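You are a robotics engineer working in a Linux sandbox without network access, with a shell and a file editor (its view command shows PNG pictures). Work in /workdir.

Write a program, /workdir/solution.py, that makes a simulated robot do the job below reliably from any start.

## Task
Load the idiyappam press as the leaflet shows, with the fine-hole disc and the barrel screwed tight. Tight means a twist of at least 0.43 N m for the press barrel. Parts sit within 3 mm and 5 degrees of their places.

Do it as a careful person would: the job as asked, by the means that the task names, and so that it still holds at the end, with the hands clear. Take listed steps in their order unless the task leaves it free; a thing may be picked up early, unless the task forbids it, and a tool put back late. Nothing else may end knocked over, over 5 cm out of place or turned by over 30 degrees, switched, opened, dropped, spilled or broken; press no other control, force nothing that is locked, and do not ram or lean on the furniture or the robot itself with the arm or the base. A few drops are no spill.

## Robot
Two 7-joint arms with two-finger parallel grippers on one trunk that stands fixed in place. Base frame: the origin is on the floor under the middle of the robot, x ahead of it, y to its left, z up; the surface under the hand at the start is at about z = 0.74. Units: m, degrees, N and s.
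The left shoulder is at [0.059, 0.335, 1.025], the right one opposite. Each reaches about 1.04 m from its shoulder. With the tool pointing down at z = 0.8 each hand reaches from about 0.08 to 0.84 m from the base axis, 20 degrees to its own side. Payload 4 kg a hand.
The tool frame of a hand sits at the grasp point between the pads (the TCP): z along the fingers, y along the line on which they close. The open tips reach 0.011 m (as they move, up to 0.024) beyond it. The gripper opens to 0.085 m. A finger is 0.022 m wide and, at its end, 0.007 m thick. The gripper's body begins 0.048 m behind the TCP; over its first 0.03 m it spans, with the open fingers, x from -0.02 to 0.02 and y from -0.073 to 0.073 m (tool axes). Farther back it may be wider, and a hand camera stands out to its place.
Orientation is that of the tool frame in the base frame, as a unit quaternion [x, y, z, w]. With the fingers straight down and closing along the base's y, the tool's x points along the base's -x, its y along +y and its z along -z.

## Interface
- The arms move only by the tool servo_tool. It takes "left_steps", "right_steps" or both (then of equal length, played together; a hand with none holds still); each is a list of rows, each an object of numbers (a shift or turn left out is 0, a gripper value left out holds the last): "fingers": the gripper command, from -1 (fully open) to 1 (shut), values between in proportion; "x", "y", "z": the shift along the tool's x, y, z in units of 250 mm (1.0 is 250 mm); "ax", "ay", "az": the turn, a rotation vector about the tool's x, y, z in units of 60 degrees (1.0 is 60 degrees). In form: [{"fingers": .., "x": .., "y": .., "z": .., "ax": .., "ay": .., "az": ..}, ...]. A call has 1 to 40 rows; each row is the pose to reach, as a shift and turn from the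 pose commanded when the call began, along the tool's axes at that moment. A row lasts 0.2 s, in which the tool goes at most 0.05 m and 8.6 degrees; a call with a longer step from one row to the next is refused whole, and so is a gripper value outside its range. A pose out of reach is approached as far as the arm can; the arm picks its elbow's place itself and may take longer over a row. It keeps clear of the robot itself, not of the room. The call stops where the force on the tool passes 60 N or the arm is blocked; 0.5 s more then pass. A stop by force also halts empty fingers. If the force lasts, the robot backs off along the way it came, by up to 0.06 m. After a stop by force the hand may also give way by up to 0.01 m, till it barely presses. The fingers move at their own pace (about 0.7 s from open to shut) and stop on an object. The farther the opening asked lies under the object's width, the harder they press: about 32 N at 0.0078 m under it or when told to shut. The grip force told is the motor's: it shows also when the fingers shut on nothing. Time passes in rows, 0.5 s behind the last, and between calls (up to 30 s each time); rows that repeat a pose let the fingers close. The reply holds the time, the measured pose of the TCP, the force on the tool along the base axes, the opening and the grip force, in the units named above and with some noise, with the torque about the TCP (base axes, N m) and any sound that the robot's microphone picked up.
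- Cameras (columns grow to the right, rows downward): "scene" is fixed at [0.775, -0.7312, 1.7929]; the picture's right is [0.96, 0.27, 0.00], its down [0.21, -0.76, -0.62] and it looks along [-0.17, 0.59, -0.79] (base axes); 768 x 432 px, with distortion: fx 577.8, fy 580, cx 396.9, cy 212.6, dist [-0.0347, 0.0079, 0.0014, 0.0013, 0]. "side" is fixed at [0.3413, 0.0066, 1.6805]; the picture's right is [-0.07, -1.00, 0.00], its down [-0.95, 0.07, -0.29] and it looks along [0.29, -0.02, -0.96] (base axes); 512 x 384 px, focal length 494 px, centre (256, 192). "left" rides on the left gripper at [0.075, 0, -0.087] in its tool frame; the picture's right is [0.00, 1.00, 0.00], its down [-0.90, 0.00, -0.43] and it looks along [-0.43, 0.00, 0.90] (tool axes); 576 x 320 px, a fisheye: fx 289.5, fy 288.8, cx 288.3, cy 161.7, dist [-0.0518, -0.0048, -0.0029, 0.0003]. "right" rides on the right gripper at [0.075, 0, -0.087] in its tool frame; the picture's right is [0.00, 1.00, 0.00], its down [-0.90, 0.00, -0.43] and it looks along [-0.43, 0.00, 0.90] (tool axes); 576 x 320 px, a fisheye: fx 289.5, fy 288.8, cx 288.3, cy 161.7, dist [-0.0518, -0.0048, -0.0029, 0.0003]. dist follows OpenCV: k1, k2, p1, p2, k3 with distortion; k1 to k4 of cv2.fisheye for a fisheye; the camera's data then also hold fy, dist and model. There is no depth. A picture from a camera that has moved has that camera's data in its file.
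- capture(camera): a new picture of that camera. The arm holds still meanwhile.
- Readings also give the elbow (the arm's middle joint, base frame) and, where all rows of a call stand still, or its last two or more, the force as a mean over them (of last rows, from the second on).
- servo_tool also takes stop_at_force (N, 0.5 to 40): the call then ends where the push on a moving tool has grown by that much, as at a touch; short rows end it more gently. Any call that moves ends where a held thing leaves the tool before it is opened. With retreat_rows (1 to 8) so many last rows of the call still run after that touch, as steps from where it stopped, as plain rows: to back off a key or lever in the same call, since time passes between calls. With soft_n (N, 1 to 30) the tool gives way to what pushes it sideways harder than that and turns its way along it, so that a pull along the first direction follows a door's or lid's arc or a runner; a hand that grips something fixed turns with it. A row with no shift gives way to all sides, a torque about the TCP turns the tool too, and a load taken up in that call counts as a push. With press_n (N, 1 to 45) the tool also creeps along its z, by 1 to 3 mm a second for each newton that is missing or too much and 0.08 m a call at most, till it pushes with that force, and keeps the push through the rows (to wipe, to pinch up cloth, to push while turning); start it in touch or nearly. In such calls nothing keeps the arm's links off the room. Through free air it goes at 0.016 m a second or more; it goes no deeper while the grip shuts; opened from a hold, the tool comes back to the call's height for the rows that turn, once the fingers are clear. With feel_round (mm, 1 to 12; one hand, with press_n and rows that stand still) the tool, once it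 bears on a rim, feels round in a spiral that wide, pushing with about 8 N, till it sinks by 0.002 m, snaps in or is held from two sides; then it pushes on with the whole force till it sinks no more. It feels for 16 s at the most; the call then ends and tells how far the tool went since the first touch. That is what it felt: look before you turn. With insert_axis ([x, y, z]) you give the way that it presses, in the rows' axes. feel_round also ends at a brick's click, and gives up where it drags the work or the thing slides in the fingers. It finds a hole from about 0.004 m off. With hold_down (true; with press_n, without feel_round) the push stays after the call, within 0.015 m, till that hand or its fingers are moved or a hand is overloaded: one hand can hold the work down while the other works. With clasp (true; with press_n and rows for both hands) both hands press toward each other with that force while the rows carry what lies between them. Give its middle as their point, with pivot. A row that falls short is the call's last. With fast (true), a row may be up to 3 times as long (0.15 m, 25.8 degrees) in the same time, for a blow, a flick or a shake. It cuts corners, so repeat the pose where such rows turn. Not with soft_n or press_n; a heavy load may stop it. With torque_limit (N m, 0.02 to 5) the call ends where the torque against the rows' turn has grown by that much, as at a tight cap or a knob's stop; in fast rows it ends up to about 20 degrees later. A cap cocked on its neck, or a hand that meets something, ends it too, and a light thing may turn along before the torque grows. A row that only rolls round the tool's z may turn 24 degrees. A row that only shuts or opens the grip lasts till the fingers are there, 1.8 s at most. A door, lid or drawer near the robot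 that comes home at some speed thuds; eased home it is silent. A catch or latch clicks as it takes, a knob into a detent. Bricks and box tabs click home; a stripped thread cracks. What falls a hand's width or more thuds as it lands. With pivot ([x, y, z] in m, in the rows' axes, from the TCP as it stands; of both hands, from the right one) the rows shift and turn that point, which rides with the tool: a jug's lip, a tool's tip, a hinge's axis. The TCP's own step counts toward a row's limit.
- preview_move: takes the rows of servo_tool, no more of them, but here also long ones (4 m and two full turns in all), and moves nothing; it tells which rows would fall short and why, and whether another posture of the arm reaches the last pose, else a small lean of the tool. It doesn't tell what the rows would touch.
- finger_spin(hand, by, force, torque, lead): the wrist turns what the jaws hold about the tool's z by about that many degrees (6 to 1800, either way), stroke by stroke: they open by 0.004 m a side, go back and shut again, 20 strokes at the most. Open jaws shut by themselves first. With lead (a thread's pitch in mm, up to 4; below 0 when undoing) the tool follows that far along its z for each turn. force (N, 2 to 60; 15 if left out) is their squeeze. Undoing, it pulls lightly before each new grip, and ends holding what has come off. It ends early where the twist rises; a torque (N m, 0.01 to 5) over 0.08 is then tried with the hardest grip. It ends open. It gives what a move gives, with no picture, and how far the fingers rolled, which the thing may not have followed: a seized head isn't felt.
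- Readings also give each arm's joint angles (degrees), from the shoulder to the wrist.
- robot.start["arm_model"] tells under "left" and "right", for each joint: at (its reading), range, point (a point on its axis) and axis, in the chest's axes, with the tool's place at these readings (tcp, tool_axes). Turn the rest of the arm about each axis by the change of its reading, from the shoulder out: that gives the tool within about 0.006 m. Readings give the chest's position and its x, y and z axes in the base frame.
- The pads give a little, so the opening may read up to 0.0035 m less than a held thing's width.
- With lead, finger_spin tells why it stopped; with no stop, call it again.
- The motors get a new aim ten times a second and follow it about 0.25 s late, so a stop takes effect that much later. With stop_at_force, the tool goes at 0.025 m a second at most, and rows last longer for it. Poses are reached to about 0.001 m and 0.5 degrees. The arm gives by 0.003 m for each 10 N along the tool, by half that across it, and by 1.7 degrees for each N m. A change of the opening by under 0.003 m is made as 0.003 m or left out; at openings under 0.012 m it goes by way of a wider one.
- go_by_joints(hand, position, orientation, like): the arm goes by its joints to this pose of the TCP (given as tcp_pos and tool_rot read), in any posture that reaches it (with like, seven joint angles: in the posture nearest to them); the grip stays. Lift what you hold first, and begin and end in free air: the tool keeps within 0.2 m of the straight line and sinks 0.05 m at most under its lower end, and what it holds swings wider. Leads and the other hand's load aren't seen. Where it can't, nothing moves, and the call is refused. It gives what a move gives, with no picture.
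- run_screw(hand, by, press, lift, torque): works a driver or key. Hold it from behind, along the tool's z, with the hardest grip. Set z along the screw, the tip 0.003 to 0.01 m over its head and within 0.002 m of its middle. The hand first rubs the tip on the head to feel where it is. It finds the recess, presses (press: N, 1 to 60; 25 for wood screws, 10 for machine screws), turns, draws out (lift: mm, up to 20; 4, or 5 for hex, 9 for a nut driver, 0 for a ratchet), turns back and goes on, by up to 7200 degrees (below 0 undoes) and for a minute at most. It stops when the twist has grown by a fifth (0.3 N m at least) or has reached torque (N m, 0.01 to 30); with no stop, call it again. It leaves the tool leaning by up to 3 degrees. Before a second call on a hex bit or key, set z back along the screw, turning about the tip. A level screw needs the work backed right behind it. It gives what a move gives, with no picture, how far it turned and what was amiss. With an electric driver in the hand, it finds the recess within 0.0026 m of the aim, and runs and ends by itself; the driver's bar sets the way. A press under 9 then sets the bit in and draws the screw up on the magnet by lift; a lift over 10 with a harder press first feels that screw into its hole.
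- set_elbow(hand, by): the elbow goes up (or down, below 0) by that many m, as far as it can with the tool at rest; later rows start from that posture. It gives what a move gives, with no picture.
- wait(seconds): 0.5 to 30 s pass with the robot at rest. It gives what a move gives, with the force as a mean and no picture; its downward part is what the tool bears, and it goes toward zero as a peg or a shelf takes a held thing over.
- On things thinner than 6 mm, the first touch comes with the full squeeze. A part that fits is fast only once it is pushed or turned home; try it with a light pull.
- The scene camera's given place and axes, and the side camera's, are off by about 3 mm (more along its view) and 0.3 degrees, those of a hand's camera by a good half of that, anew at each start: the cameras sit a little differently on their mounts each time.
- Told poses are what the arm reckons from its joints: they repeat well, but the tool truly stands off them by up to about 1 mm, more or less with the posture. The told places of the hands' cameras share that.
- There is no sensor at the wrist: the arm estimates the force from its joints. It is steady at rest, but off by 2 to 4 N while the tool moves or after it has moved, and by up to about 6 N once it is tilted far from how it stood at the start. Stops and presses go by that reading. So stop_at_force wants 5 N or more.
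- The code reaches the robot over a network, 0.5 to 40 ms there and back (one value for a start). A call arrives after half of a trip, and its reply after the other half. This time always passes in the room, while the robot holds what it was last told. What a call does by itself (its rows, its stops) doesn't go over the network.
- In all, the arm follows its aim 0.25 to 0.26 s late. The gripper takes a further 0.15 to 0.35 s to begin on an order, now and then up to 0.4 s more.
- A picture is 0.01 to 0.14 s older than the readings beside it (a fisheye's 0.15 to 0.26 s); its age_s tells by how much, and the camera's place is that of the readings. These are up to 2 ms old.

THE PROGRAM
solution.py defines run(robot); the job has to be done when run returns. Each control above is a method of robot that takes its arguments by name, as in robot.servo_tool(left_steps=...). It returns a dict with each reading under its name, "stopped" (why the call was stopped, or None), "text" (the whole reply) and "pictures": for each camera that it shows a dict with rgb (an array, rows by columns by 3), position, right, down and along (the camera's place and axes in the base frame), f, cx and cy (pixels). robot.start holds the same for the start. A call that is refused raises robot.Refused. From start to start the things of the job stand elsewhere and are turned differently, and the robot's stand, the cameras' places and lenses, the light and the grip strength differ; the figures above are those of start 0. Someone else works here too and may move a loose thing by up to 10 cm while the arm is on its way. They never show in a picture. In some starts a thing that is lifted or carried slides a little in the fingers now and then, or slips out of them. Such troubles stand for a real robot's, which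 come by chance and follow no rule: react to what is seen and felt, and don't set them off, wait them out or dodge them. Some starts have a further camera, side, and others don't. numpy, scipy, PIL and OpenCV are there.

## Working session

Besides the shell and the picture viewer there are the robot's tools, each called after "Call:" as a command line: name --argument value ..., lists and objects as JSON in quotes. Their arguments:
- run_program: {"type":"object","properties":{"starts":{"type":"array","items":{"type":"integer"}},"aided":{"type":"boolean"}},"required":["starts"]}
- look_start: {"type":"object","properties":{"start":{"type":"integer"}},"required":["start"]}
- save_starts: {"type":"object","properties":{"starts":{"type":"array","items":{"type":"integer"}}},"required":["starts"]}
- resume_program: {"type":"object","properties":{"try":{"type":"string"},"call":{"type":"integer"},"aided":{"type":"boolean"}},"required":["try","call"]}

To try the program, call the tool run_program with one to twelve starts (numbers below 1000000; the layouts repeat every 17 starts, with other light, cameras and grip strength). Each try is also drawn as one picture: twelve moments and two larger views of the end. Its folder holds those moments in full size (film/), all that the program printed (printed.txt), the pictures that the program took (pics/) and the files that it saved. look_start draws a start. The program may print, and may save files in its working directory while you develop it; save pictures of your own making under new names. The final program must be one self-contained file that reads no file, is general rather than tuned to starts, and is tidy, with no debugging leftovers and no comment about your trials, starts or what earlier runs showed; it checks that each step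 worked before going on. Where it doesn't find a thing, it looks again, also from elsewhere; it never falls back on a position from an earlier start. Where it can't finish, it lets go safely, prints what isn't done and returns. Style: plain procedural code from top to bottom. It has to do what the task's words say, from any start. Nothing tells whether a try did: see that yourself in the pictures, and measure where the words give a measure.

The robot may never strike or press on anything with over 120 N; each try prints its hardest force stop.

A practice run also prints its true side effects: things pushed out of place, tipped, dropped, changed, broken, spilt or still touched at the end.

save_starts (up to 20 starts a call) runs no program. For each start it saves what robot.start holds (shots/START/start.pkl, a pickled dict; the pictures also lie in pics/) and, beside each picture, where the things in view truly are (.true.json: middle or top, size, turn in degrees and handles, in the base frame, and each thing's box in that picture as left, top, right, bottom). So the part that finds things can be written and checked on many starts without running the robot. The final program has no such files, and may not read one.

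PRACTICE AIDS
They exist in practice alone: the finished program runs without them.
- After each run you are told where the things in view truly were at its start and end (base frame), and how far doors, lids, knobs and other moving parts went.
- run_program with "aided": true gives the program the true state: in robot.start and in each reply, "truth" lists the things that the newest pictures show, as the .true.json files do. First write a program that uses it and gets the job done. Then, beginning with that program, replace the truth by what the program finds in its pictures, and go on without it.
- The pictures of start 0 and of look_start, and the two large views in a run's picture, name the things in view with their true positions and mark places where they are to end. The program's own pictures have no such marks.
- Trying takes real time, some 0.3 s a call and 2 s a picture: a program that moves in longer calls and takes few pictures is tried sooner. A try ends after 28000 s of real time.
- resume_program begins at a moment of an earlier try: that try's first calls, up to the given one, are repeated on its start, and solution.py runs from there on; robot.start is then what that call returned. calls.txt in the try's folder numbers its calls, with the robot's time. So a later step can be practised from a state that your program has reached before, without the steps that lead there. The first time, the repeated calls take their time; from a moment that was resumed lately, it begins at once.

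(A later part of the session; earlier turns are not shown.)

```bash
cd /workdir/dev && sed -n 1,420p src/job.py
```

```text
# ---------------------------------------------------------------- finding the parts

STANDING = np.eye(3)
LYING = np.array([[0.0, 0, 1], [1, 0, 0], [0, 1, 0]])
FLOORS = {'ring': (TABLE,), 'disc': (0.756, 0.743), 'barrel': (0.743,), 'dough': (0.743,), 'plunger': (0.743,), 'press': (0.747,)}
SURVEY = ((0.50, 0.12, 1.00), (0.63, 0.22, 1.04), (0.55, 0.28, 1.08), (0.60, 0.12, 1.10))
SEEN = 0.68


def look(hand):
    picture = dict(now['robot'].capture(camera=hand)['pictures'][hand])
    tool = measured(hand)
    picture['axes'] = np.array([picture['right'], picture['down'], picture['along']], float).T
    picture['position'] = picture['position'] + axes_of(tool) @ now['mount'][hand]
    if hand not in now['table colour']:
        strip = np.stack(np.meshgrid(np.linspace(0.42, 0.47, 8), np.linspace(-0.1, 0.2, 30) * SIDE[hand], [TABLE]), -1)
        u, v = (w.round().astype(int).ravel() for w in project(picture, strip))
        height, width = picture['rgb'].shape[:2]
        now['table colour'][hand] = np.median(picture['rgb'][v.clip(0, height - 1), u.clip(0, width - 1)], 0)
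    return prepare(picture, now['table colour'][hand], tool, float(reading(hand, 'finger_gap')))


def centre_of(part):
    return now['place'][part][0]


def tilt_of(part):
    return np.degrees(np.arccos(np.clip(now['place'][part][1][2, 2], -1, 1)))


def handles_of(part):
    return bearing(now['place'][part][1][:2, 0])


def top_of(part):
    return surface(part, *now['place'][part])[:, 2].max()


def foot_of(part):
    centre, axes = now['place'][part]
    return centre - axes[:, 2] * SHAPE[part]['height'] / 2


def stances(part):
    """The ways in which the part may rest, each as the height of its middle and its axes."""
    shape = SHAPE[part]
    ways = [(floor + shape['height'] / 2, STANDING) for floor in FLOORS[part]]
    if part in ('barrel', 'dough', 'plunger'):
        ways += [(0.742 + shape['side'], turned(yaw) @ LYING) for yaw in range(0, 180 if part == 'dough' else 360, 15)]
    return ways


def fallen(part):
    """Whether the part is off its feet: a roll on its side, or the disc askew or down on the table or tray."""
    if part == 'disc':
        return tilt_of(part) > 7 or centre_of(part)[2] < 0.7505
    return tilt_of(part) > 45


def fine_disc(pictures, discs, close):
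    """Of the discs seen, the one with the fine holes, as a list of one or none; the others are noted as spares."""
    def holes(disc):
        doubts = sum(np.linalg.norm((disc[1] - plain)[:2]) < 0.02 for plain in now['plain'])
        return np.mean([fine_holes(picture, *disc[1:]) for picture in pictures]) - (0 if close else 0.1 * doubts)
    best = max(discs, key=holes)
    if holes(best) < (0.17 if close else 0.1):
        now['plain'] += [best[1]] if close else []
        return []
    others = now['spares'] + [centre for score, centre, _ in discs if score > 0.85]
    now['spares'] = [centre for centre in others if np.linalg.norm((centre - best[1])[:2]) > 0.02]
    now['plain'] += now['spares'] if close else []
    return [best]


def recognise(pictures, part, reach, ways=None, rise=0.003):
    """Update the part's place from the pictures; tell whether it was seen within reach of its last place."""
    last_centre, last_axes = now['place'][part]
    ways = ways or [(last_centre[2], last_axes)]
    others = [centre_of(other)[:2] for other in now['place'] if other not in (part, 'ring') and reach > 0.05]
    tip = 5 if part == 'disc' and len(pictures) == 2 and (len(ways) > 1 or fallen(part)) else 0
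    found = []
    for _, centre, axes in search(pictures, part, ways, last_centre, reach)[:8]:
        twist = 5 if 'handle' in SHAPE[part] or axes[2, 2] < 0.5 else 0
        centre, axes = fit(pictures, part, centre, axes, slack((0.01, 0.01, rise), (tip, tip, twist)))
        score = match(pictures, part, centre, axes)
        if score > SEEN and all(np.linalg.norm(centre[:2] - xy) > 0.02 for xy in others):
            found.append((score, centre, axes))
    if found and part == 'disc':
        found = fine_disc(pictures, found, reach < 0.05)
    if found:
        now['place'][part] = max(found, key=lambda item: item[0])[1:]
        now['pictures'] = pictures
    return bool(found)


def bare_places(pictures, radius):
    """Places within the hands' reach where the pictures show nothing but table this far round."""
    places = np.stack(np.meshgrid(np.arange(0.39, 0.7, 0.02), np.arange(-0.34, 0.35, 0.02)), -1).reshape(-1, 2)
    patch = np.vstack([circle(share * radius, TABLE, 20) for share in (0.3, 0.65, 1)])
    values = np.array([colours_at(picture, np.c_[places, np.zeros(len(places))][:, None] + patch) for picture in pictures])
    clear = values[..., CLEAR] > 0.5
    other = clear & ((np.abs(values[..., GOLD]) > 0.25) | (np.abs(values[..., WHITE]) > 0.35))
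    return places[np.mean(other.any(0) | ~clear.any(0), 1) < 0.04]


def survey():
    """Find all the parts and the free room on the table."""
    pictures, parts = [], ('plunger', 'barrel', 'dough', 'ring', 'disc')
    for hand in SIDE:
        take_posture(hand, pose_of((0.52, 0.17 * SIDE[hand]), 1.0, 0))
    for x, y, z in SURVEY:
        for hand in SIDE:
            move(hand, pose_of((x, y * SIDE[hand]), z, 0), gap=OPEN)
            pictures.append(look(hand))
        for part in parts:
            if len(pictures) >= 4 and part not in now['place']:
                now['place'][part] = np.array([0.6, 0.0, TABLE]), STANDING
                if not recognise(pictures[-4:], part, 0.45, stances(part)[:1]):
                    del now['place'][part]
        if len(now['place']) == len(parts):
            now['bare'] = bare_places(pictures[:4], 0.04)
            return
    raise RuntimeError('not found: ' + ', '.join(part for part in parts if part not in now['place']))


def hunt(hand, part):
    """Look round the part's last place from several sides."""
    last = centre_of(part)
    pictures = []
    for dx, dy, z, reach in ((0.02, -0.03, 0.97, 0), (-0.02, 0.06, 1.0, 0.14), (0.04, -0.06, 1.02, 0.2),
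                             (-0.08, 0.0, 1.05, 0.3), (0.0, 0.12, 1.08, 0.4), (0.0, -0.12, 1.08, 0.4)):
        xy = np.clip(last[0] + dx, 0.45, 0.66), last[1] + dy
        travel(hand, pose_of(xy, z, 10 * SIDE[hand]))
        pictures = pictures[-1:] + [look(hand)]
        if reach and recognise(pictures, part, reach, stances(part)):
            return
    raise RuntimeError(f'the {part} is not to be found')


def view(hand, part, yaw, gap=None, aside=(0.0, 0.0)):
    """Take a picture from where the camera looks nearly straight down on the part."""
    xy = centre_of(part)[:2] + 0.035 * heading(yaw) + aside
    travel(hand, pose_of(xy, max(0.885, top_of(part) + 0.05), yaw), gap)
    return look(hand)


def find(hand, part, yaw=None, gap=None):
    for _ in range(4):
        picture = view(hand, part, grasp_pose(hand, part)[3] if yaw is None else yaw, gap)
        if recognise([picture], part, 0.015):
            return picture
        hunt(hand, part)
    raise RuntimeError(f'the {part} cannot be made out')


def calibrate(hand, yaws):
    """Work out how the hand's camera sits on its mount from views of the ring out of opposite directions."""
    make_way(hand)
    for _ in range(3):
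        find(hand, 'ring', yaws[0], OPEN)
        centre = np.r_[centre_of('ring')[:2], TABLE + 0.011]
        rows, places = [], []
        for yaw, aside in ((yaws[0], 0.06), (yaws[0], -0.06), (yaws[1], 0.06), (yaws[1], -0.06)):
            travel(hand, pose_of(centre[:2] + 0.03 * heading(yaw) + aside * heading(yaw + 90), 0.83, yaw), height=0.83)
            picture = look(hand)
            seen = fit([picture], 'ring', centre, STANDING, slack((0.01, 0.01, 0)), (8, 6, 4, 3, 2, 1.5, 1.2, 1.2))[0]
            sight = seen - picture['position']
            onto_table = np.eye(3)[:2] - np.outer(sight[:2] / sight[2], UP)
            rows.append(np.hstack([np.eye(2), -onto_table @ axes_of(measured(hand))]))
            places.append(seen[:2])
        solution = np.linalg.lstsq(np.vstack(rows), np.concatenate(places), rcond=None)[0]
        if np.abs(np.vstack(rows) @ solution - np.concatenate(places)).max() < 0.001:
            now['mount'][hand] = now['mount'][hand] + solution[2:]
            now['place']['ring'] = np.r_[solution[:2], centre[2]], STANDING
            return
    raise RuntimeError(f'the {hand} camera cannot be checked')


# ---------------------------------------------------------------- keeping clear of things

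GRIP = {
    'ring': dict(depth=-0.0015, open=OPEN, shut=0.0, width=0.058, yaw=30, hand=None),
    'disc': dict(depth=-0.0165, open=0.070, shut=0.044, width=0.049, yaw=80, hand='left'),
    'barrel': dict(depth=0.017, open=0.080, shut=0.0, width=0.050, yaw=60, hand='left'),
    'dough': dict(depth=0.0075, open=0.045, shut=None, width=0.0345, yaw=30, hand='right'),
    'plunger': dict(depth=0.017, open=0.075, shut=0.0, width=0.042, yaw=60, hand='right'),
}
HANDLE_OFFSET = 32
CARRY_HEIGHT = 0.764


def surface(part, centre, axes):
    shape = SHAPE[part]
    heights = np.linspace(-0.5, 0.5, 2 + int(shape['height'] / 0.02)) * shape['height']
    points = [circle(shape['side'], z, 16) for z in heights]
    if 'handle' in shape:
        points += [circle(0.006, x, 4)[:, ::-1] + shape['handle'] * UP for x in np.linspace(-0.075, 0.075, 16)]
    return centre + np.vstack(points) @ axes.T


def obstacles(*left_out):
    clouds = [surface(part, *place) for part, place in now['place'].items() if part not in left_out]
    return np.vstack(clouds + [surface('disc', spare, STANDING) for spare in now['spares']] + [np.zeros((1, 3))])


def room(pose, gap, points, held=None):
    """Least distance of the points from the hand coming down to this pose, and from the part that it carries."""
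    x, y, z = ((points - pose[:3]) @ axes_of(pose)).T
    y, tip = np.abs(y), tip_length(gap)
    boxes = ((0.0, 0.011, gap / 2 + 0.012, tip), (0.0, 0.02, gap / 2 + 0.033, tip - 0.042),
             (0.0, 0.022, 0.064 + gap / 9, -0.048), (0.03, 0.07, 0.04, -0.065))
    least = min(np.linalg.norm(np.maximum([np.abs(x - middle) - half_x, y - half_y, z - end], 0), axis=0).min()
                for middle, half_x, half_y, end in boxes)
    if held:
        offset, frame = now['held']
        x, y, z = ((points - pose[:3] - axes_of(pose) @ offset) @ axes_of(pose) @ frame).T
        least = min(least, np.hypot(x, y).min() - SHAPE[held]['side'])
        if 'handle' in SHAPE[held]:
            beyond = [np.abs(x) - 0.075, np.abs(y) - 0.006, SHAPE[held]['handle'] - 0.03 - z]
            least = min(least, np.linalg.norm(np.maximum(beyond, 0), axis=0).min())
    return least


def towards_free_room(xy):
    offsets = now['bare'] - xy
    return np.exp(-np.linalg.norm(offsets, axis=1) / 0.02) @ unit(offsets)


def grasp_pose(hand, part, near_yaw=None):
    """The way of taking the part that leaves the hand most room."""
    centre, axes = now['place'][part]
    grip, shape = GRIP[part], SHAPE[part]
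    wanted = grip['yaw'] * SIDE[hand] if near_yaw is None else near_yaw
    middle = np.clip(centre[2], 0.766, 0.770) if part == 'dough' else centre[2]
    if tilt_of(part) > 7 and fallen(part):
        yaws = bearing(-axes[:2, 2]) + np.arange(-720, 721, 360 if 'handle' in shape else 180)
        poses = [pose_of(centre[:2] + 0.006 * (unit(axes[:2, 2]) if part == 'disc' else -heading(yaw)), 0.771, yaw)
                 for yaw in yaws if -30 <= yaw * SIDE[hand] <= 330]
    else:
        yaws = wanted + np.arange(-180, 181, 10)
        if fallen(part) and near_yaw is None:
            yaws = bearing(towards_free_room(centre[:2])) + 45 * now['misses'] + np.arange(-720, 721, 180)
        if 'handle' in shape:
            yaws = handles_of(part) + np.add.outer(np.arange(-540, 541, 180), [-HANDLE_OFFSET, HANDLE_OFFSET]).ravel()
        poses = [pose_of(centre, middle + shape['height'] / 2 - grip['depth'], yaw) for yaw in yaws if 0 <= yaw * SIDE[hand] <= 290]
    points = obstacles(part)
    weight = 0.00005 if near_yaw is None else 0.0002
    return max((in_reach(hand, pose) for pose in poses),
               key=lambda pose: min(room(pose, grip['open'], points), 0.018) - weight * abs(pose[3] - wanted))


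def travel(hand, goal, gap=None, height=0.885):
    """Go up, across and down to the goal."""
    start = now['aim'][hand]
    height = max([height] + [top_of(part) + 0.045 for part in now['place'] if top_of(part) > 0.87])
    height += 0.075 if now['held'] else 0
    if start[2] < height - 0.002:
        move(hand, in_reach(hand, pose_of(start, height, start[3])))
    tuck_elbow(hand)
    for _ in range(3):
        turn = goal[3] - now['aim'][hand][3]
        if abs(turn) > 60 and not np.any(now['aim'][hand][4:].round()):
            glide(hand, shifted(hand, dyaw=np.clip(turn, -120, 120)), spin=110)
            tuck_elbow(hand)
    if goal[2] < height:
        glide(hand, in_reach(hand, pose_of(goal, height, goal[3])), gap=gap)
    move(hand, in_reach(hand, goal), gap=gap)


def parked(hand):
    return pose_of((0.42, 0.32 * SIDE[hand]), 0.98, 30 * SIDE[hand])


def make_way(hand):
    """Take the other hand out of this one's way."""
    other = 'right' if hand == 'left' else 'left'
    if np.linalg.norm((now['aim'][other] - parked(other))[:3]) > 0.01:
        travel(other, parked(other))


def hand_for(part):
    y = centre_of(part)[1]
    hand = GRIP[part]['hand']
    if hand is None or y * SIDE[hand] < -0.12:
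        hand = 'left' if y > 0 else 'right'
    make_way(hand)
    return hand


# ---------------------------------------------------------------- picking and carrying

SIDEWAYS_JOINTS = (0, 35, 0, 125, 90, -60, -15)


def set_dough_gap(hand, wanted):
    """Set the fingers a little under the dough's width, so that they slide on to it without squeezing."""
    order = wanted
    for attempt in range(14):
        fingers(hand, 0.044 + 0.0007 * (attempt % 8))
        gap = fingers(hand, order)
        if abs(gap - wanted) < 0.00056 and abs(fingers(hand, gap + 0.001) - gap) < 0.0003:
            return True
        order += np.clip(0.4 * (wanted - gap), -0.0004, 0.0004)
    return False


def slide_on_dough(hand, pose):
    """Go down over the dough in short steps; where it resists, come up again and widen the fingers."""
    start = now['aim'][hand].copy()
    for wider in (0.0, 0.0005):
        if not set_dough_gap(hand, GRIP['dough']['width'] + wider):
            continue
        free = []
        for step in np.linspace(start, pose, 10)[1:]:
            glide(hand, step, 0.008)
            force = reading(hand, 'contact_force')[2]
            free += [force][len(free) > 1:]
            if force - np.mean(free) > 5.5:
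                break
        if measured(hand)[2] - tip_length(GRIP['dough']['width']) < centre_of('dough')[2] + 0.002:
            return True
        fingers(hand, GRIP['dough']['open'])
        move(hand, start, 0.03)
    return False


def pinch_up_disc(hand, pose):
    """Feel for the ground beside a fallen disc and shut the fingertips along it."""
    fingers(hand, 0.056)
    touch_down(hand, pose_of(pose, 0.757, pose[3], pose[4:]), 0.005)
    now['aim'][hand][2] = measured(hand)[2]
    if now['aim'][hand][2] - tip_length(0.056) > centre_of('disc')[2] + 0.005:
        return 0.0
    glide(hand, shifted(hand, 0.001))
    return fingers(hand, GRIP['disc']['shut'])


def close_on(hand, part, pose):
    grip = GRIP[part]
    if part == 'dough':
        return slide_on_dough(hand, pose)
    if part == 'disc' and fallen(part):
        gap = pinch_up_disc(hand, pose)
    elif move(hand, pose, stop_at_force=8) or fallen(part):
        gap = fingers(hand, grip['shut'])
    else:
        return False
    return abs(gap - grip['width']) < 0.003


def pick(hand, part):
    """Take the part by its top; where it has fallen over, set it upright first."""
    grip = GRIP[part]
    now['misses'] = 0
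    for _ in range(8):
        above = find(hand, part, gap=grip['open'])
        pose = grasp_pose(hand, part)
        travel(hand, pose_of(pose, top_of(part) + 0.033, pose[3]), grip['open'])
        if not recognise([above, look(hand)], part, 0.008):
            hunt(hand, part)
            continue
        pose = grasp_pose(hand, part, pose[3])
        move(hand, in_reach(hand, pose_of(pose, top_of(part) + 0.03, pose[3])))
        now['source'] = centre_of(part)[:2]
        if not (close_on(hand, part, pose) and take_hold(hand, part)):
            now['misses'] += 1
            release(hand, grip['open'])
        elif tilt_of(part) > 45:
            stand_up(hand, part)
        elif part == 'disc' and tilt_of(part) > 7:
            now['source'] = None
            put_down(hand, part)
        else:
            return
        hunt(hand, part)
    raise RuntimeError(f'the {part} cannot be picked up')


def take_hold(hand, part):
    """Note how the part sits in the fingers, which have centred it between them, and check that."""
    centre, axes = now['place'][part]
    tool = measured(hand)
    offset, frame = axes_of(tool).T @ (centre - tool[:3]), axes_of(tool).T @ axes
    frame = Rotation.align_vectors([unit(frame[:, 2] * [1, 0, 1])], [frame[:, 2]])[0].as_matrix() @ frame
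    now['grip'] = now['held'] = offset * [1, 0, 1], frame
    now['holder'] = hand, part
    return still_held(hand, part)


def still_held(hand, part):
    """Measure how the part now sits in the fingers; tell whether it can be carried on."""
    picture, tool = look(hand), measured(hand)
    frame = axes_of(tool)
    offset, turn = now['grip']
    long = SHAPE[part]['height'] > 0.05
    trials = [(slide, tip, twist) for slide in np.arange(0, 0.04 if long else 0.005, 0.002)
              for tip in (np.arange(-30, 31, 3) if long else [0])
              for twist in ((-8, -4, 0, 4, 8) if 'handle' in SHAPE[part] else [0])]
    slides, tips, twists = np.array(trials, float).T
    tipped = Rotation.from_rotvec(np.outer(tips, [0, 1, 0]), degrees=True).as_matrix()
    centres = tool[:3] + (tipped @ (offset + np.outer(slides, UP))[..., None])[..., 0] @ frame.T
    all_axes = frame @ tipped @ turn @ turned(twists)
    best = np.argmax(match([picture], part, centres, all_axes) - 2 * slides - 0.004 * (abs(tips) + abs(twists)))
    give = (0.5, 2, 3) if 'handle' in SHAPE[part] else (0.3, 1, 0)
    centre, axes = fit([picture], part, centres[best], all_axes[best], slack((0.002, 0.002, 0.002), give, frame),
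                       (3, 2, 1.5, 1.2, 1.2, 1.2))
    now['pictures'] = [picture]
    if match([picture], part, centre, axes) < 0.55 or reading(hand, 'finger_gap') < GRIP[part]['width'] - 0.003:
        now['held'] = None
        return False
    now['held'] = frame.T @ (centre - tool[:3]), frame.T @ axes
    now['place'][part] = centre, axes
    return now['held'][0][2] - offset[2] < 0.011 and now['held'][1][:, 2] @ turn[:, 2] > np.cos(np.radians(9))


def holding_pose(hand, part, xy, z, yaw):
    """The hand's pose that sets the held part upright with its foot at this place."""
    offset, frame = now['held']
    axis = axes_of(pose_of(xy, z, yaw)) @ frame[:, 2]
```

```bash
cd /workdir/dev && sed -n '421,$p' src/job.py
```

```text
    lean = np.degrees(np.arctan2(axis[:2], axis[2]))
    pose = pose_of(xy, z, yaw, lean if np.linalg.norm(lean) > 0.7 else (0, 0))
    pose[:3] -= axes_of(pose) @ (offset - frame[:, 2] * SHAPE[part]['height'] / 2)
    return in_reach(hand, pose)


def route(hand, part, xy, z, yaw):
    """Waypoints (x, y, yaw) for the foot of the held part that lead round the other things."""
    start, goal = np.r_[foot_of(part)[:2], now['aim'][hand][3]], np.r_[xy, yaw]
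    points, step = obstacles(part), 0.03 if SHAPE[part]['height'] > 0.05 else 0.06
    below = holding_pose(hand, part, xy, z, yaw)[2]
    shifts = sorted(((dx, dy) for dx in np.arange(-5, 6) * 0.03 for dy in np.arange(-5, 6) * 0.03), key=np.linalg.norm)
    best = None
    for shift in shifts:
        via = (start + goal) / 2 + np.r_[shift, 0]
        lengths = np.linalg.norm((via - start)[:2]), np.linalg.norm((goal - via)[:2])
        if not 0.38 < via[0] < 0.76 or (best and sum(lengths) > best[0]):
            continue
        paths = [np.vstack([np.linspace(a, b, 1 + max(1, int(np.ceil(length / size))))[1:]
                            for a, b, length in ((start, via, lengths[0]), (via, goal, lengths[1]))]) for size in (0.01, step)]
        cramp = sum(max(0, 0.015 - room(pose_of(p, below, p[2]), GRIP[part]['width'], points, part)) for p in paths[0])
        if best is None or sum(lengths) + 10 * cramp < best[0]:
            best = sum(lengths) + 10 * cramp, paths[1]
    return best[1] if best else [goal]


def shift_held(hand, part, xy, z, yaw, speed=0.08):
    for _ in range(3):
        arrived = move(hand, holding_pose(hand, part, xy, z, yaw), speed)
        if not still_held(hand, part):
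            return False
        if arrived:
            return True
    return False


def carry(hand, part, xy, yaw):
    """Carry the part low over the table, looking at it on the way."""
    z = CARRY_HEIGHT + (0.004 if part == 'disc' else 0)
    if foot_of(part)[2] > z + 0.03:
        z = max(foot_of(part)[2], 0.85)
    if not shift_held(hand, part, foot_of(part)[:2], z, now['aim'][hand][3], 0.04):
        return False
    return all(shift_held(hand, part, point[:2], z, point[2]) for point in route(hand, part, xy, z, yaw))


def touch_down(hand, goal, speed):
    """Go down to the goal or until the tool bears on something."""
    for _ in range(2):
        before = reading(hand, 'contact_force')[2]
        if glide(hand, goal, speed, stop_at_force=5) or reading(hand, 'contact_force')[2] > before + 3:
            break


def lower(hand, part, xy, z, speed=0.01):
    """Lower the held part until it touches or its foot is at z; give the height that the foot has come to."""
    goal = holding_pose(hand, part, xy, z, now['aim'][hand][3])
    touch_down(hand, goal, speed)
    return z + measured(hand)[2] - goal[2]


def release(hand, gap, rise=0.045):
    fingers(hand, gap)
    now['held'] = None
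    move(hand, in_reach(hand, shifted(hand, rise)), 0.06)


def free_place(hand, part):
    """The nearest level place with room for the held part and the hand."""
    places = list(now['bare']) + ([] if now['source'] is None else [now['source']])
    points, yaw = obstacles(part), now['aim'][hand][3]
    for xy in sorted(places, key=lambda xy: np.linalg.norm(xy - foot_of(part)[:2])):
        if room(holding_pose(hand, part, xy, TABLE, yaw), GRIP[part]['width'] + 0.016, points, part) > 0.008:
            return xy
    return foot_of(part)[:2]


def put_down(hand, part):
    """Stand the part down, if the fingers still have it, and let go."""
    if now['held']:
        now['grip'] = now['held']
        xy = free_place(hand, part)
        if np.linalg.norm(xy - foot_of(part)[:2]) > 0.008:
            carry(hand, part, xy, now['aim'][hand][3])
    if now['held']:
        foot = foot_of(part)
        move(hand, holding_pose(hand, part, foot[:2], min(foot[2] + 0.002, CARRY_HEIGHT), now['aim'][hand][3]), 0.03)
        lower(hand, part, foot[:2], TABLE - 0.002 if part != 'dough' else TABLE + 0.001, 0.015)
    now['place'][part] = np.r_[now['aim'][hand][:2], FLOORS[part][-1] + SHAPE[part]['height'] / 2], turned(handles_of(part))
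    release(hand, GRIP[part]['width'] + 0.016)


def sideways(hand, xy, z, lean, back=0.0):
    """The pose with the fingers pointing across the table to the other hand's side, the camera above them."""
    way = heading(-80 * SIDE[hand])
    return pose_of(xy - back * way, z, 100 * SIDE[hand], lean * way)


def stand_up(hand, part):
    """Swing the hand over with the part that it has taken lying, and set that on its foot."""
    points = obstacles(part)
    places = [xy for xy in now['bare'] if 0.4 < xy[0] < 0.5 and 0.1 < xy[1] * SIDE[hand] < 0.25] or [parked(hand)[:2]]
    xy = max(places, key=lambda xy: room(sideways(hand, xy + heading(-80 * SIDE[hand]) * 0.03, 0.77, 75), OPEN, points))
    if now['held'][1][0, 2] < 0:
        now['held'] = now['held'][0], now['held'][1] * [1, -1, -1]
    now['grip'] = now['held']
    move(hand, in_reach(hand, pose_of(now['aim'][hand], 0.9, now['aim'][hand][3])), 0.08)
    take_posture(hand, sideways(hand, xy, 0.9, 75), SIDEWAYS_JOINTS)
    move(hand, sideways(hand, xy, 0.83, 75), 0.06)
    still_held(hand, part)
    if now['held']:
        clearance = surface(part, *now['place'][part])[:, 2].min() - TABLE
        touch_down(hand, shifted(hand, -min(clearance + 0.002, 0.065)), 0.015)
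    fingers(hand, GRIP[part]['open'] + 0.01 * (part == 'dough'))
    now['held'] = None
    now['place'][part] = np.r_[xy, TABLE + SHAPE[part]['height'] / 2], STANDING
    move(hand, sideways(hand, xy, now['aim'][hand][2] + 0.012, 75, 0.075), 0.04)
    move(hand, sideways(hand, xy, 0.95, 75, 0.075))
    take_posture(hand, parked(hand))


# ---------------------------------------------------------------- putting one part into another

def yaw_over(hand, part, target):
    if part != 'plunger':
        return GRIP[part]['yaw'] * SIDE[hand]
    own = bearing((DOWN @ now['held'][1])[:2, 0])
    return nearest(handles_of(target) - own, 90 * SIDE[hand], 180)


def bring_over(hand, part, target):
    """Bring the held part's foot just over the target's mouth."""
    for _ in range(3):
        centre = centre_of(target)
        mouth = top_of(target) + (0.011 if part == 'disc' else 0.008)
        yaw = yaw_over(hand, part, target)
        beside = centre[:2] + (0.105 if target == 'press' else 0.085) * heading(yaw)
        if not (carry(hand, part, beside, yaw) and shift_held(hand, part, beside, mouth, yaw)
                and shift_held(hand, part, centre[:2] + 0.055 * heading(yaw), mouth, yaw)):
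            return False
        if recognise(now['pictures'], target, 0.012, rise=0.0):
            return move(hand, holding_pose(hand, part, centre_of(target), mouth, yaw_over(hand, part, target)), 0.05)
        hunt(hand, target)
        now['place'][target] = np.r_[centre_of(target)[:2], centre[2]], now['place'][target][1]
        if not still_held(hand, part):
            return False
    return False


def insert(hand, part, target, deepest, deep_enough):
    """Lower the held part into the target; where it lands on the rim, measure again and try a little aside."""
    for attempt in range(4):
        if not bring_over(hand, part, target):
            return False
        above = now['aim'][hand].copy()
        for aside in [np.zeros(3)] + (list(circle(0.001 * (1 + attempt / 2), 0, 6)) if attempt else []):
            move(hand, above + np.r_[aside, 0, 0, 0], 0.03)
            if lower(hand, part, centre_of(target)[:2] + aside[:2], deepest, 0.005 if part == 'disc' else 0.01) < deep_enough:
                return True
            move(hand, pose_of(now['aim'][hand], above[2], above[3], above[4:]), 0.03)
        if not still_held(hand, part):
            return False
    return False


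def load(part, target, deepest, deep_enough, is_in):
    """Put the part into the target and see that it is there; give the hand that did it."""
    for _ in range(6):
        hand = hand_for(part)
        pick(hand, part)
        if insert(hand, part, target, deepest, deep_enough):
            glide(hand, shifted(hand, 0.001))
            now['place'][part] = np.r_[centre_of(target)[:2], deepest + SHAPE[part]['height'] / 2], turned(handles_of(part))
            release(hand, GRIP[part]['width'] + (0.018 if 'handle' in SHAPE[part] else 0.008))
        else:
            put_down(hand, part)
        if np.linalg.norm((centre_of(part) - centre_of(target))[:2]) < 0.04 and is_in(hand):
            return hand
        hunt(hand, part)
    raise RuntimeError(f'the {part} does not go into the {target}')


def disc_is_in(hand):
    picture = find(hand, 'ring', GRIP['disc']['yaw'] * SIDE[hand])
    seat = np.r_[centre_of('ring')[:2], TABLE + 0.005]
    now['place']['ring'] = np.r_[seat[:2], TABLE + 0.011], STANDING
    return np.median(colours_at(picture, seat + circle(0.01, 0, 24))[..., GOLD]) > 0.4 and fine_holes(picture, seat, STANDING) > 0.15


def dough_is_in(hand):
    picture = view(hand, 'press', now['aim'][hand][3])
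    top = np.r_[centre_of('press')[:2], TABLE + 0.058]
    values = colours_at(picture, top + circle(0.006, 0, 24))
    return np.median(values[..., WHITE]) > -0.1 and np.median(values[..., GOLD]) < 0.55


def stands_in(hand, part, target, z):
    """Whether the part stands in the target's middle with its own middle at this height."""
    last = now['place'][part]
    now['place'][part] = np.r_[centre_of(target)[:2], z], last[1]
    across = heading(handles_of(part) + 90)
    pictures = [view(hand, part, now['aim'][hand][3], aside=side * 0.07 * across) for side in (-1, 1)]
    if recognise(pictures, part, 0.008):
        off = centre_of(part) - np.r_[centre_of(target)[:2], z]
        if np.linalg.norm(off[:2]) < 0.004 and abs(off[2]) < 0.0055:
            return True
    now['place'][part] = last
    return False


# ---------------------------------------------------------------- screwing the barrel down

SCREW_OFFSET = 48
SEATED = TABLE + 0.0535


def grip_barrel(depth):
    """Take the barrel's top with the left hand, the fingers just behind its handles."""
    for _ in range(4):
        yaw = nearest(handles_of('press') - SCREW_OFFSET, 200, 180)
        travel('left', pose_of(centre_of('press'), 0.88, yaw), 0.07, height=0.88)
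        if not recognise([look('left')], 'press', 0.015, rise=0.0):
            z = centre_of('press')[2]
            hunt('left', 'press')
            centre_of('press')[2] = z
            continue
        yaw = nearest(handles_of('press') - SCREW_OFFSET, yaw, 180)
        move('left', pose_of(centre_of('press'), 0.87, yaw))
        if move('left', pose_of(centre_of('press'), top_of('press') - depth, yaw), stop_at_force=10):
            if abs(fingers('left', 0) - GRIP['barrel']['width']) < 0.003:
                return
        release('left', 0.07)
    raise RuntimeError('the barrel cannot be gripped for screwing')


def let_go_of_barrel(z):
    tool = measured('left')
    play('left', [shifted('left', 0.005)] * 4, 0.066)
    now['place']['press'] = np.r_[tool[:2], z], turned(tool[3] + SCREW_OFFSET)
    move('left', pose_of(tool, 0.88, tool[3]), 0.1)


def run_down(least):
    """Turn the barrel down its thread by at least so many degrees, pressing so that the table holds the ring."""
    total = 0.0
    for _ in range(10):
        grip_barrel(0.028)
        turn = now['aim']['left'][3] - 90
        glide('left', shifted('left', dyaw=-turn), spin=60, press_n=20)
        total += turn
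        sunk = measured('left')[2] - 0.017
        let_go_of_barrel(np.clip(sunk, SEATED, SEATED + 0.007))
        if total > least and sunk < SEATED + 0.0018:
            return


def turn_tight():
    """Turn the gripped barrel in small steps; give the greatest twist that was held."""
    twists = []
    play('left', [shifted('left')] * 6, press_n=20)
    for _ in range(14):
        play('left', [shifted('left', dyaw=-2.0)] * 3, press_n=20)
        twists.append(reading('left', 'moment')[2])
        if len(twists) > 1 and np.mean(twists[-2:]) > 0.85:
            break
    glide('left', shifted('left', dyaw=2.0 * max(twists[-1], 0)))
    return np.convolve(twists, [0.5, 0.5], 'valid').max()


def tighten(spot):
    """Hold the ring with the right hand and turn the barrel with the left; give the twist reached."""
    grip_barrel(0.019)
    xy = now['aim']['left'][:2] if np.linalg.norm(now['aim']['left'][:2] - spot) < 0.03 else spot
    move('left', pose_of(xy, now['aim']['left'][2], 266), 0.04)
    ring = measured('left')[:2]
    approach = [sideways('right', ring, z, 65, back) for z, back in ((0.95, 0.2), (0.8, 0.09), (0.763, 0.05))]
    fingers('right', OPEN)
    take_posture('right', approach[0], SIDEWAYS_JOINTS)
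    move('right', approach[1])
    move('right', approach[2], 0.05)
    twist = 0.0
    if move('right', sideways('right', ring, 0.762, 65, 0.005), stop_at_force=10) and fingers('right', 0) > 0.054:
        twist = turn_tight()
    let_go_of_barrel(SEATED)
    fingers('right', OPEN)
    move('right', approach[2], 0.05)
    move('right', approach[1])
    move('right', approach[0])
    take_posture('right', parked('right'))
    return twist


# ---------------------------------------------------------------- the steps of the leaflet

def work_spot():
    """A bare piece of the table that both hands reach well."""
    places = [np.array([0.45, y]) for y in np.linspace(-0.04, 0.04, 5)]
    return max(places, key=lambda xy: np.sum(np.linalg.norm(now['bare'] - xy, axis=1) < 0.045) - 50 * abs(xy[1]))


def set_ring():
    spot = work_spot()
    for _ in range(6):
        if np.linalg.norm(centre_of('ring')[:2] - spot) < 0.015:
            return
        hand = hand_for('ring')
        pick(hand, 'ring')
        if carry(hand, 'ring', spot, now['aim'][hand][3]):
            lower(hand, 'ring', spot, TABLE - 0.003)
            now['place']['ring'] = np.r_[spot, TABLE + 0.011], STANDING
            release(hand, OPEN)
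        else:
            put_down(hand, 'ring')
        find(hand, 'ring', now['aim'][hand][3])
    raise RuntimeError('the ring does not get to the work place')


def check_cameras():
    calibrate('right', (-210, -30))
    calibrate('left', (260, 80))
    set_ring()


def load_disc():
    load('disc', 'ring', TABLE + 0.02, TABLE + 0.03, disc_is_in)
    del now['place']['disc']
    set_ring()


def load_barrel():
    load('barrel', 'ring', TABLE + 0.006, TABLE + 0.016, lambda hand: stands_in(hand, 'barrel', 'ring', TABLE + 0.0595))
    centre, axes = now['place'].pop('barrel')
    now['place']['press'] = np.r_[centre[:2], TABLE + 0.0595], axes
    del now['place']['ring']


def screw_barrel():
    make_way('left')
    for degrees, enough in ((1170, 0.65), (170, 0.6), (340, 0.52)):
        run_down(degrees)
        if tighten(work_spot()) > enough:
            return
    raise RuntimeError('the barrel does not get tight')


def load_dough():
    load('dough', 'press', TABLE + 0.078, TABLE + 0.096, dough_is_in)
    del now['place']['dough']


def plunger_is_in(hand):
    return stands_in(hand, 'plunger', 'press', TABLE + 0.1065)


def load_plunger():
    """Rest the plunger on the dough and turn its handles into line with the barrel's."""
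    hand = load('plunger', 'press', TABLE + 0.0595, TABLE + 0.07, plunger_is_in)
    for _ in range(4):
        now['place']['press'] = fit(now['pictures'], 'press', *now['place']['press'], slack((0.001, 0.001, 0), (0, 0, 2)))
        askew = nearest(handles_of('press') - handles_of('plunger'), 0, 180)
        if abs(askew) < 2:
            return
        pose = grasp_pose(hand, 'plunger', now['aim'][hand][3])
        travel(hand, pose_of(pose, top_of('plunger') + 0.03, pose[3]), GRIP['plunger']['open'], top_of('plunger') + 0.03)
        if close_on(hand, 'plunger', pose):
            glide(hand, shifted(hand, 0.001, askew))
            now['place']['plunger'] = centre_of('plunger'), turned(handles_of('plunger') + askew)
        release(hand, 0.06)
        if not plunger_is_in(hand):
            break
    raise RuntimeError("the plunger does not rest in line with the barrel's handles")


def clear_hands():
    """Let go of everything and take both hands away."""
    if now['held']:
        put_down(*now['holder'])
    for hand in sorted(now['aim'], key=lambda hand: -now['aim'][hand][2]):
        pose = now['aim'][hand]
        if pose[2] < 0.86:
            fingers(hand, min(reading(hand, 'finger_gap') + 0.016, OPEN))
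            move(hand, pose - np.r_[0.06 * axes_of(pose)[:, 2], 0, 0, 0], 0.05)
        travel(hand, parked(hand))


STEPS = (('finding the parts', survey), ('setting out the ring', set_ring), ('checking the cameras', check_cameras),
         ('laying the fine-hole disc in the ring', load_disc), ('setting the barrel in the ring', load_barrel),
         ('screwing the barrel tight', screw_barrel), ('putting in the dough', load_dough),
         ('resting the plunger on the dough', load_plunger))


def run(robot):
    now.update(robot=robot, reply=robot.start, aim={}, place={}, spares=[], plain=[], misses=0, held=None,
               mount={hand: np.zeros(3) for hand in SIDE})
    now['table colour'] = {}
    for number, (_, step) in enumerate(STEPS):
        try:
            step()
        except (RuntimeError, robot.Refused) as reason:
            print(f'Stopped: {reason}. Not done: ' + '; '.join(name for name, _ in STEPS[number:]) + '.')
            break
    else:
        print('The press is loaded.')
    clear_hands()
```

```bash
cd /workdir/dev && cat src/hooks2.py && cat src/exp.py && cat g3.py g5.py build.sh mont.py && ls ../runs | tail -5 && ls ../runs/040* | head -30
```

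```text
# ---------------------------------------------------------------- development hooks
import pickle, sys, traceback
np.set_printoptions(suppress=True, linewidth=250, precision=4)
DATA, TRUTH, FULL = [], {}, []
NAMES = {'press ring': 'ring', 'fine-hole disc': 'disc', 'press barrel': 'barrel', 'dough roll': 'dough', 'press plunger': 'plunger'}
_play, _look, _run, _print = play, look, run, print
def _log(loud, *a):
    FULL.append(' '.join(map(str, a)))
    if loud: _print(*a)
def print(*a): _log(True, *a)
def _truth(r):
    out = {NAMES.get(t['name'], t['name']): t for t in r.get('truth') or []}
    TRUTH.update(out); return out
def _stack(n=2):
    f = sys._getframe(n); out = []
    while f and f.f_code.co_name not in ('job', 'run'):
        if f.f_code.co_name not in ('glide', 'move', '<genexpr>', 'g'): out.append(f.f_code.co_name)
        f = f.f_back
    return '<'.join(out[:4])
def play(hand, poses, gap=None, **options):
    ok = _play(hand, poses, gap, **options)
    r = now['reply']; _truth(r); m = measured(hand)
    snd = [l for l in r['text'].split('\n') if l and not l.startswith(('clock', 'left_', 'right_', 'chest', 'left joints', 'right joints', 'stopped', 'hardest press', 'stops so far'))]
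    _log(bool(snd) or bool(r['stopped'] and 'as was asked' not in r['stopped']), '  %6.1f' % r['clock'], hand[0].upper(), _stack(), poses[-1][:3], np.round(poses[-1][3:], 1), 'err', np.round((m - poses[-1])[:3] * 1000, 1), np.round((m - poses[-1])[3:], 1),
          'gap', r[hand + '_finger_gap'], r[hand + '_grip_force'], 'F', r[hand + '_contact_force'], 'Mz', r[hand + '_moment'][2], 'E', np.round(r[hand + '_elbow'], 2), np.round(r[hand + '_joint angles']).astype(int), options or '', ('STOP ' + r['stopped'][:110]) if r['stopped'] else '', snd or '')
    return ok
class _Robot:
    def __init__(self, robot): self.robot = robot; self.calls = 0
    def __getattr__(self, name):
        a = getattr(self.robot, name)
        if not callable(a) or name == 'Refused': return a
        def g(**kw):
            r = a(**kw); self.calls += 1; self.last = _truth(r); return r
        return g
def look(hand):
    pic = _look(hand)
    d = {k: v for k, v in pic.items() if k not in ('rgb', 'colours')}
    d['png'] = cv2.imencode('.png', np.ascontiguousarray(pic['rgb'][:, :, ::-1]))[1]
    d.update(truth=now['robot'].last, all_truth=dict(TRUTH), hand=hand, tag=_stack(), pose=measured(hand), gap=float(reading(hand, 'finger_gap')), clock=now['reply']['clock'],
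             T=now['table colour'][hand], mount=now['mount'][hand], grip=now.get('grip'), call=now['robot'].calls, state=pickle.dumps({k: v for k, v in now.items() if k not in ('robot', 'reply', 'pictures')}))
    DATA.append(d); _log(False, 'PIC', len(DATA) - 1, 'call', now['robot'].calls, d['tag'])
    return pic
def _err(part, centre, axes, hand=None):
    t = TRUTH.get('barrel' if part == 'press' else part)
    tilt = np.degrees(np.arccos(min(1, axes[2, 2])))
    if not t: return '%s yaw %.1f tilt %.1f' % (centre, bearing(axes[:2, 0]), tilt)
    h = SHAPE[part]['height'] / 2
    return '%s err %s foot err %s yaw err %.1f tilt %.1f/%s' % (centre, np.round((centre - t['centre']) * 1000, 1), np.round((centre - axes[:, 2] * h - t['centre'])[:2] * 1000, 1), nearest(bearing(axes[:2, 0]) - t['yaw'], 0, 180) * ('handle' in SHAPE[part]), tilt, t['tilt'])
_still_held, _recognise, _lower, _calibrate, _let_go = still_held, recognise, lower, calibrate, let_go_of_barrel
def still_held(hand, part):
    ok = _still_held(hand, part)
    if now['held']:
        c, a = now['place'][part]
        _log(not ok, 'HELD', len(DATA) - 1, part, ok, _err(part, c, a), 'm %.2f' % match(now['pictures'], part, c, a), 'off', np.round(now['held'][0] * 1000, 1))
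    else:
        _log(True, 'LOST', len(DATA) - 1, part, 'gap', reading(hand, 'finger_gap'), {k: TRUTH.get(part, {}).get(k) for k in ('centre', 'tilt')})
    return ok
def recognise(pictures, part, reach, *a, **k):
    ok = _recognise(pictures, part, reach, *a, **k)
    c, ax = now['place'][part]
    _log(False, 'SEEN' if ok else 'UNSEEN', len(DATA) - 1, part, reach, _err(part, c, ax), 'm %.2f' % match(pictures, part, c, ax), _stack())
    return ok
def lower(hand, part, *a, **k):
    z = _lower(hand, part, *a, **k); _log(False, 'LOWERED', part, round(z, 4)); return z
def calibrate(hand, *a):
    _calibrate(hand, *a); _log(False, 'CALIBRATE', hand, now['mount'][hand] * 1000, _err('ring', *now['place']['ring']))
_tighten = tighten
def tighten(*a):
    t = _tighten(*a); _log(True, 'TWIST', np.round(t, 2)); return t
_stands_in, _dough_is_in, _turn_tight = stands_in, dough_is_in, turn_tight
def stands_in(hand, part, target, z):
    ok = _stands_in(hand, part, target, z); _log(not ok, 'STANDS', part, ok, _err(part, *now['place'][part])); return ok
def dough_is_in(hand):
    ok = _dough_is_in(hand); _log(not ok, 'DOUGHIN', len(DATA) - 1, ok); return ok
def _loud(f):
    def g(*a, **k):
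        _log(True, '%6.1f' % now['reply']['clock'], 'call', now['robot'].calls, f.__name__, *[x for x in a if isinstance(x, str)], 'from', _stack())
        return f(*a, **k)
    return g
hunt, put_down = _loud(hunt), _loud(put_down)
for _n in ('stand_up', 'pinch_up_disc'):
    if _n in globals(): globals()[_n] = _loud(globals()[_n])
def run(robot):
    _truth(robot.start)
    try:
        (globals().get('experiment') or _run)(_Robot(robot))
    except Exception as e:
        _log(True, traceback.format_exc()[-900:])
    _log(True, 'END %.0f s, %d calls, %d pictures' % (now['reply']['clock'], now['robot'].calls, len(DATA)))
    open('full.txt', 'w').write('\n'.join(FULL) + '\n')
    pickle.dump(DATA, open('data.pkl', 'wb'))

def resume_state(robot, hands):
    now.update(robot=robot, reply=robot.start, place={}, spares=[], plain=[], misses=0, held=None, mount={hand: np.zeros(3) for hand in SIDE})
    now['table colour'] = {}
    for hand, yaw in hands.items():
        now['aim'][hand] = pose_of((0, 0), 0, yaw)
        now['aim'][hand] = measured(hand)
def resume(robot, run, pic):
    now.update(pickle.loads(pickle.load(open('/workdir/runs/%s/data.pkl' % run, 'rb'))[pic]['state']))
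    now.update(robot=robot, reply=robot.start, pictures=[])
def truth_now(*parts):
    now['robot'].capture(camera='scene')
    return [(p, TRUTH[p]['centre'], TRUTH[p]['yaw'], TRUTH[p]['tilt']) for p in parts if p in TRUTH]
import os
def experiment(robot):
    rng = np.random.default_rng(int.from_bytes(os.urandom(4), 'little'))
    resume_state(robot, {})
    survey(); set_ring(); check_cameras()
    for part in PARTS:
        try:
            hand = hand_for(part); pick(hand, part)
            goal = np.array([0.46, 0.13 * SIDE[hand]])
            xy = foot_of(part)[:2] + (goal - foot_of(part)[:2]) * rng.uniform(0.15, 0.95)
            yaw = SIDE[hand] * rng.uniform(0, 200) if part != 'disc' else now['aim'][hand][3]
            if not carry(hand, part, xy, yaw): print('real slip')
            if part != 'disc':
                p = now['aim'][hand].copy(); p[4:] = -42 * heading(yaw); p[2] -= 0.008 if part == 'dough' else 0.025; move(hand, p, 0.05)
            fingers(hand, GRIP[part]['width'] + 0.02); now['held'] = None
            p = now['aim'][hand].copy(); p[2] += 0.07; move(hand, p, 0.05); p[4:] = 0; move(hand, p)
            put_down(hand, part); print('== DROPPED', truth_now(part))
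            hunt(hand, part); print('seen', centre_of(part), round(tilt_of(part)))
            pick(hand, part); shift_held(hand, part, foot_of(part)[:2], 0.77, now['aim'][hand][3])
            print('== PICKED', truth_now(part), round(now['reply']['clock']))
            now['source'] = None; put_down(hand, part)
        except (RuntimeError, robot.Refused) as e:
            print('== FAILED', part, e); clear_hands()
PARTS = ['disc', 'dough']
import data, numpy as np, cv2, pickle, sys
exec(open('src/motion.py').read()); exec(open('src/vision.py').read()); exec(open('src/job.py').read())
np.set_printoptions(suppress=True, precision=4, linewidth=200)
def pics(run):
    D = data.load(run)
    for d in D:
        d['axes'] = np.array([d['right'], d['down'], d['along']], float).T
        prepare(d, d['T'], d['pose'], d['gap'])
    return D
if __name__ == '__main__':
    import mont
    ims = []
    for s in (1, 2, 5, 8, 12, 14):
        D = pics('035_start%d' % s)
        now['bare'] = b = bare_places(D[:4], 0.04)
        print(s, len(b), work_spot())
        for k in (0, 1):
            im = D[k]['rgb'][:, :, ::-1].copy()
            u, v = project(D[k], np.c_[b, np.full(len(b), TABLE)])
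            for x, y in zip(u, v): cv2.circle(im, (int(x), int(y)), 2, (0, 0, 255), -1)
            ims.append(im[::-1, ::-1].copy())
    mont.mont(ims, '../v/bare.png', 4, 0.7, False)
from g3 import *
import mont
def st(D, i): now.update(pickle.loads(D[i]['state']))
def draw(d, part, centre, axes, label=''):
    im = cv2.resize(d['rgb'][:, :, ::-1], None, fx=2, fy=2, interpolation=cv2.INTER_CUBIC)
    p, a, kind, _ = outline(part, centre, axes, d['position'])
    u, v = project(d, p); cl = colours_at(d, p[None])[0, :, CLEAR]
    for x, y, k, c in zip(u, v, kind, cl):
        if k: cv2.circle(im, (int(2 * x + .5), int(2 * y + .5)), 2, (255, 0, 255) if c < .5 else (0, 0, 255) if k == 1 else (255, 255, 0), -1)
    im = im[::-1, ::-1].copy(); cv2.putText(im, '%s m %.2f' % (label, match([d], part, centre, axes)), (10, 30), 0, 1, (0, 0, 255), 2)
    return im
if __name__ == '__main__':
    ims = []
    D = pics('039_start103')
    for i in (53, 54):
        st(D, i); c, a = now['place']['press']; a = turned(D[i]['all_truth']['barrel']['yaw']); ims.append(draw(D[i], 'press', c, a, str(i)))
    D = pics('039_start104')
    for i in (47, 81):
        st(D, i); ims.append(draw(D[i], 'disc', *now['place']['disc'], str(i)))
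    mont.mont(ims, '../v/a.png', 2, 0.75, False)
#!/bin/bash
cd /workdir/dev/src; cat motion.py vision.py job.py hooks2.py $@ > /workdir/solution.py; python -m pyflakes /workdir/solution.py 2>/dev/null | head; python -c "exec(open('/workdir/solution.py').read())"
import sys, cv2, numpy as np, os
def mont(files, out, cols=2, scale=1.5, rot=True, crop=None):
    ims=[]
    for f in files:
        im=cv2.imread(f) if isinstance(f,str) else f
        if crop: im=im[crop[1]:crop[3],crop[0]:crop[2]]
        if rot: im=im[::-1,::-1]
        im=cv2.resize(im,None,fx=scale,fy=scale,interpolation=cv2.INTER_CUBIC)
        if isinstance(f,str): cv2.putText(im,os.path.basename(f),(5,18),0,0.6,(0,0,255),2)
        ims.append(im)
    h=max(i.shape[0] for i in ims); w=max(i.shape[1] for i in ims)
    ims=[cv2.copyMakeBorder(i,0,h-i.shape[0],0,w-i.shape[1],0) for i in ims]
    while len(ims)%cols: ims.append(np.zeros_like(ims[0]))
    cv2.imwrite(out,np.vstack([np.hstack(ims[i:i+cols]) for i in range(0,len(ims),cols)]))
if __name__=='__main__':
    mont(sys.argv[4:],sys.argv[1],int(sys.argv[2]),float(sys.argv[3]))
040_start106
040_start107
040_start108
040_start109
040_start110
../runs/040_start100:
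calls.txt
data.pkl
film
film.png
full.txt
pics
printed.txt
solution.py

../runs/040_start106:
calls.txt
data.pkl
film
film.png
full.txt
pics
printed.txt
solution.py

../runs/040_start107:
calls.txt
data.pkl
film
film.png
full.txt
pics
printed.txt
solution.py
```

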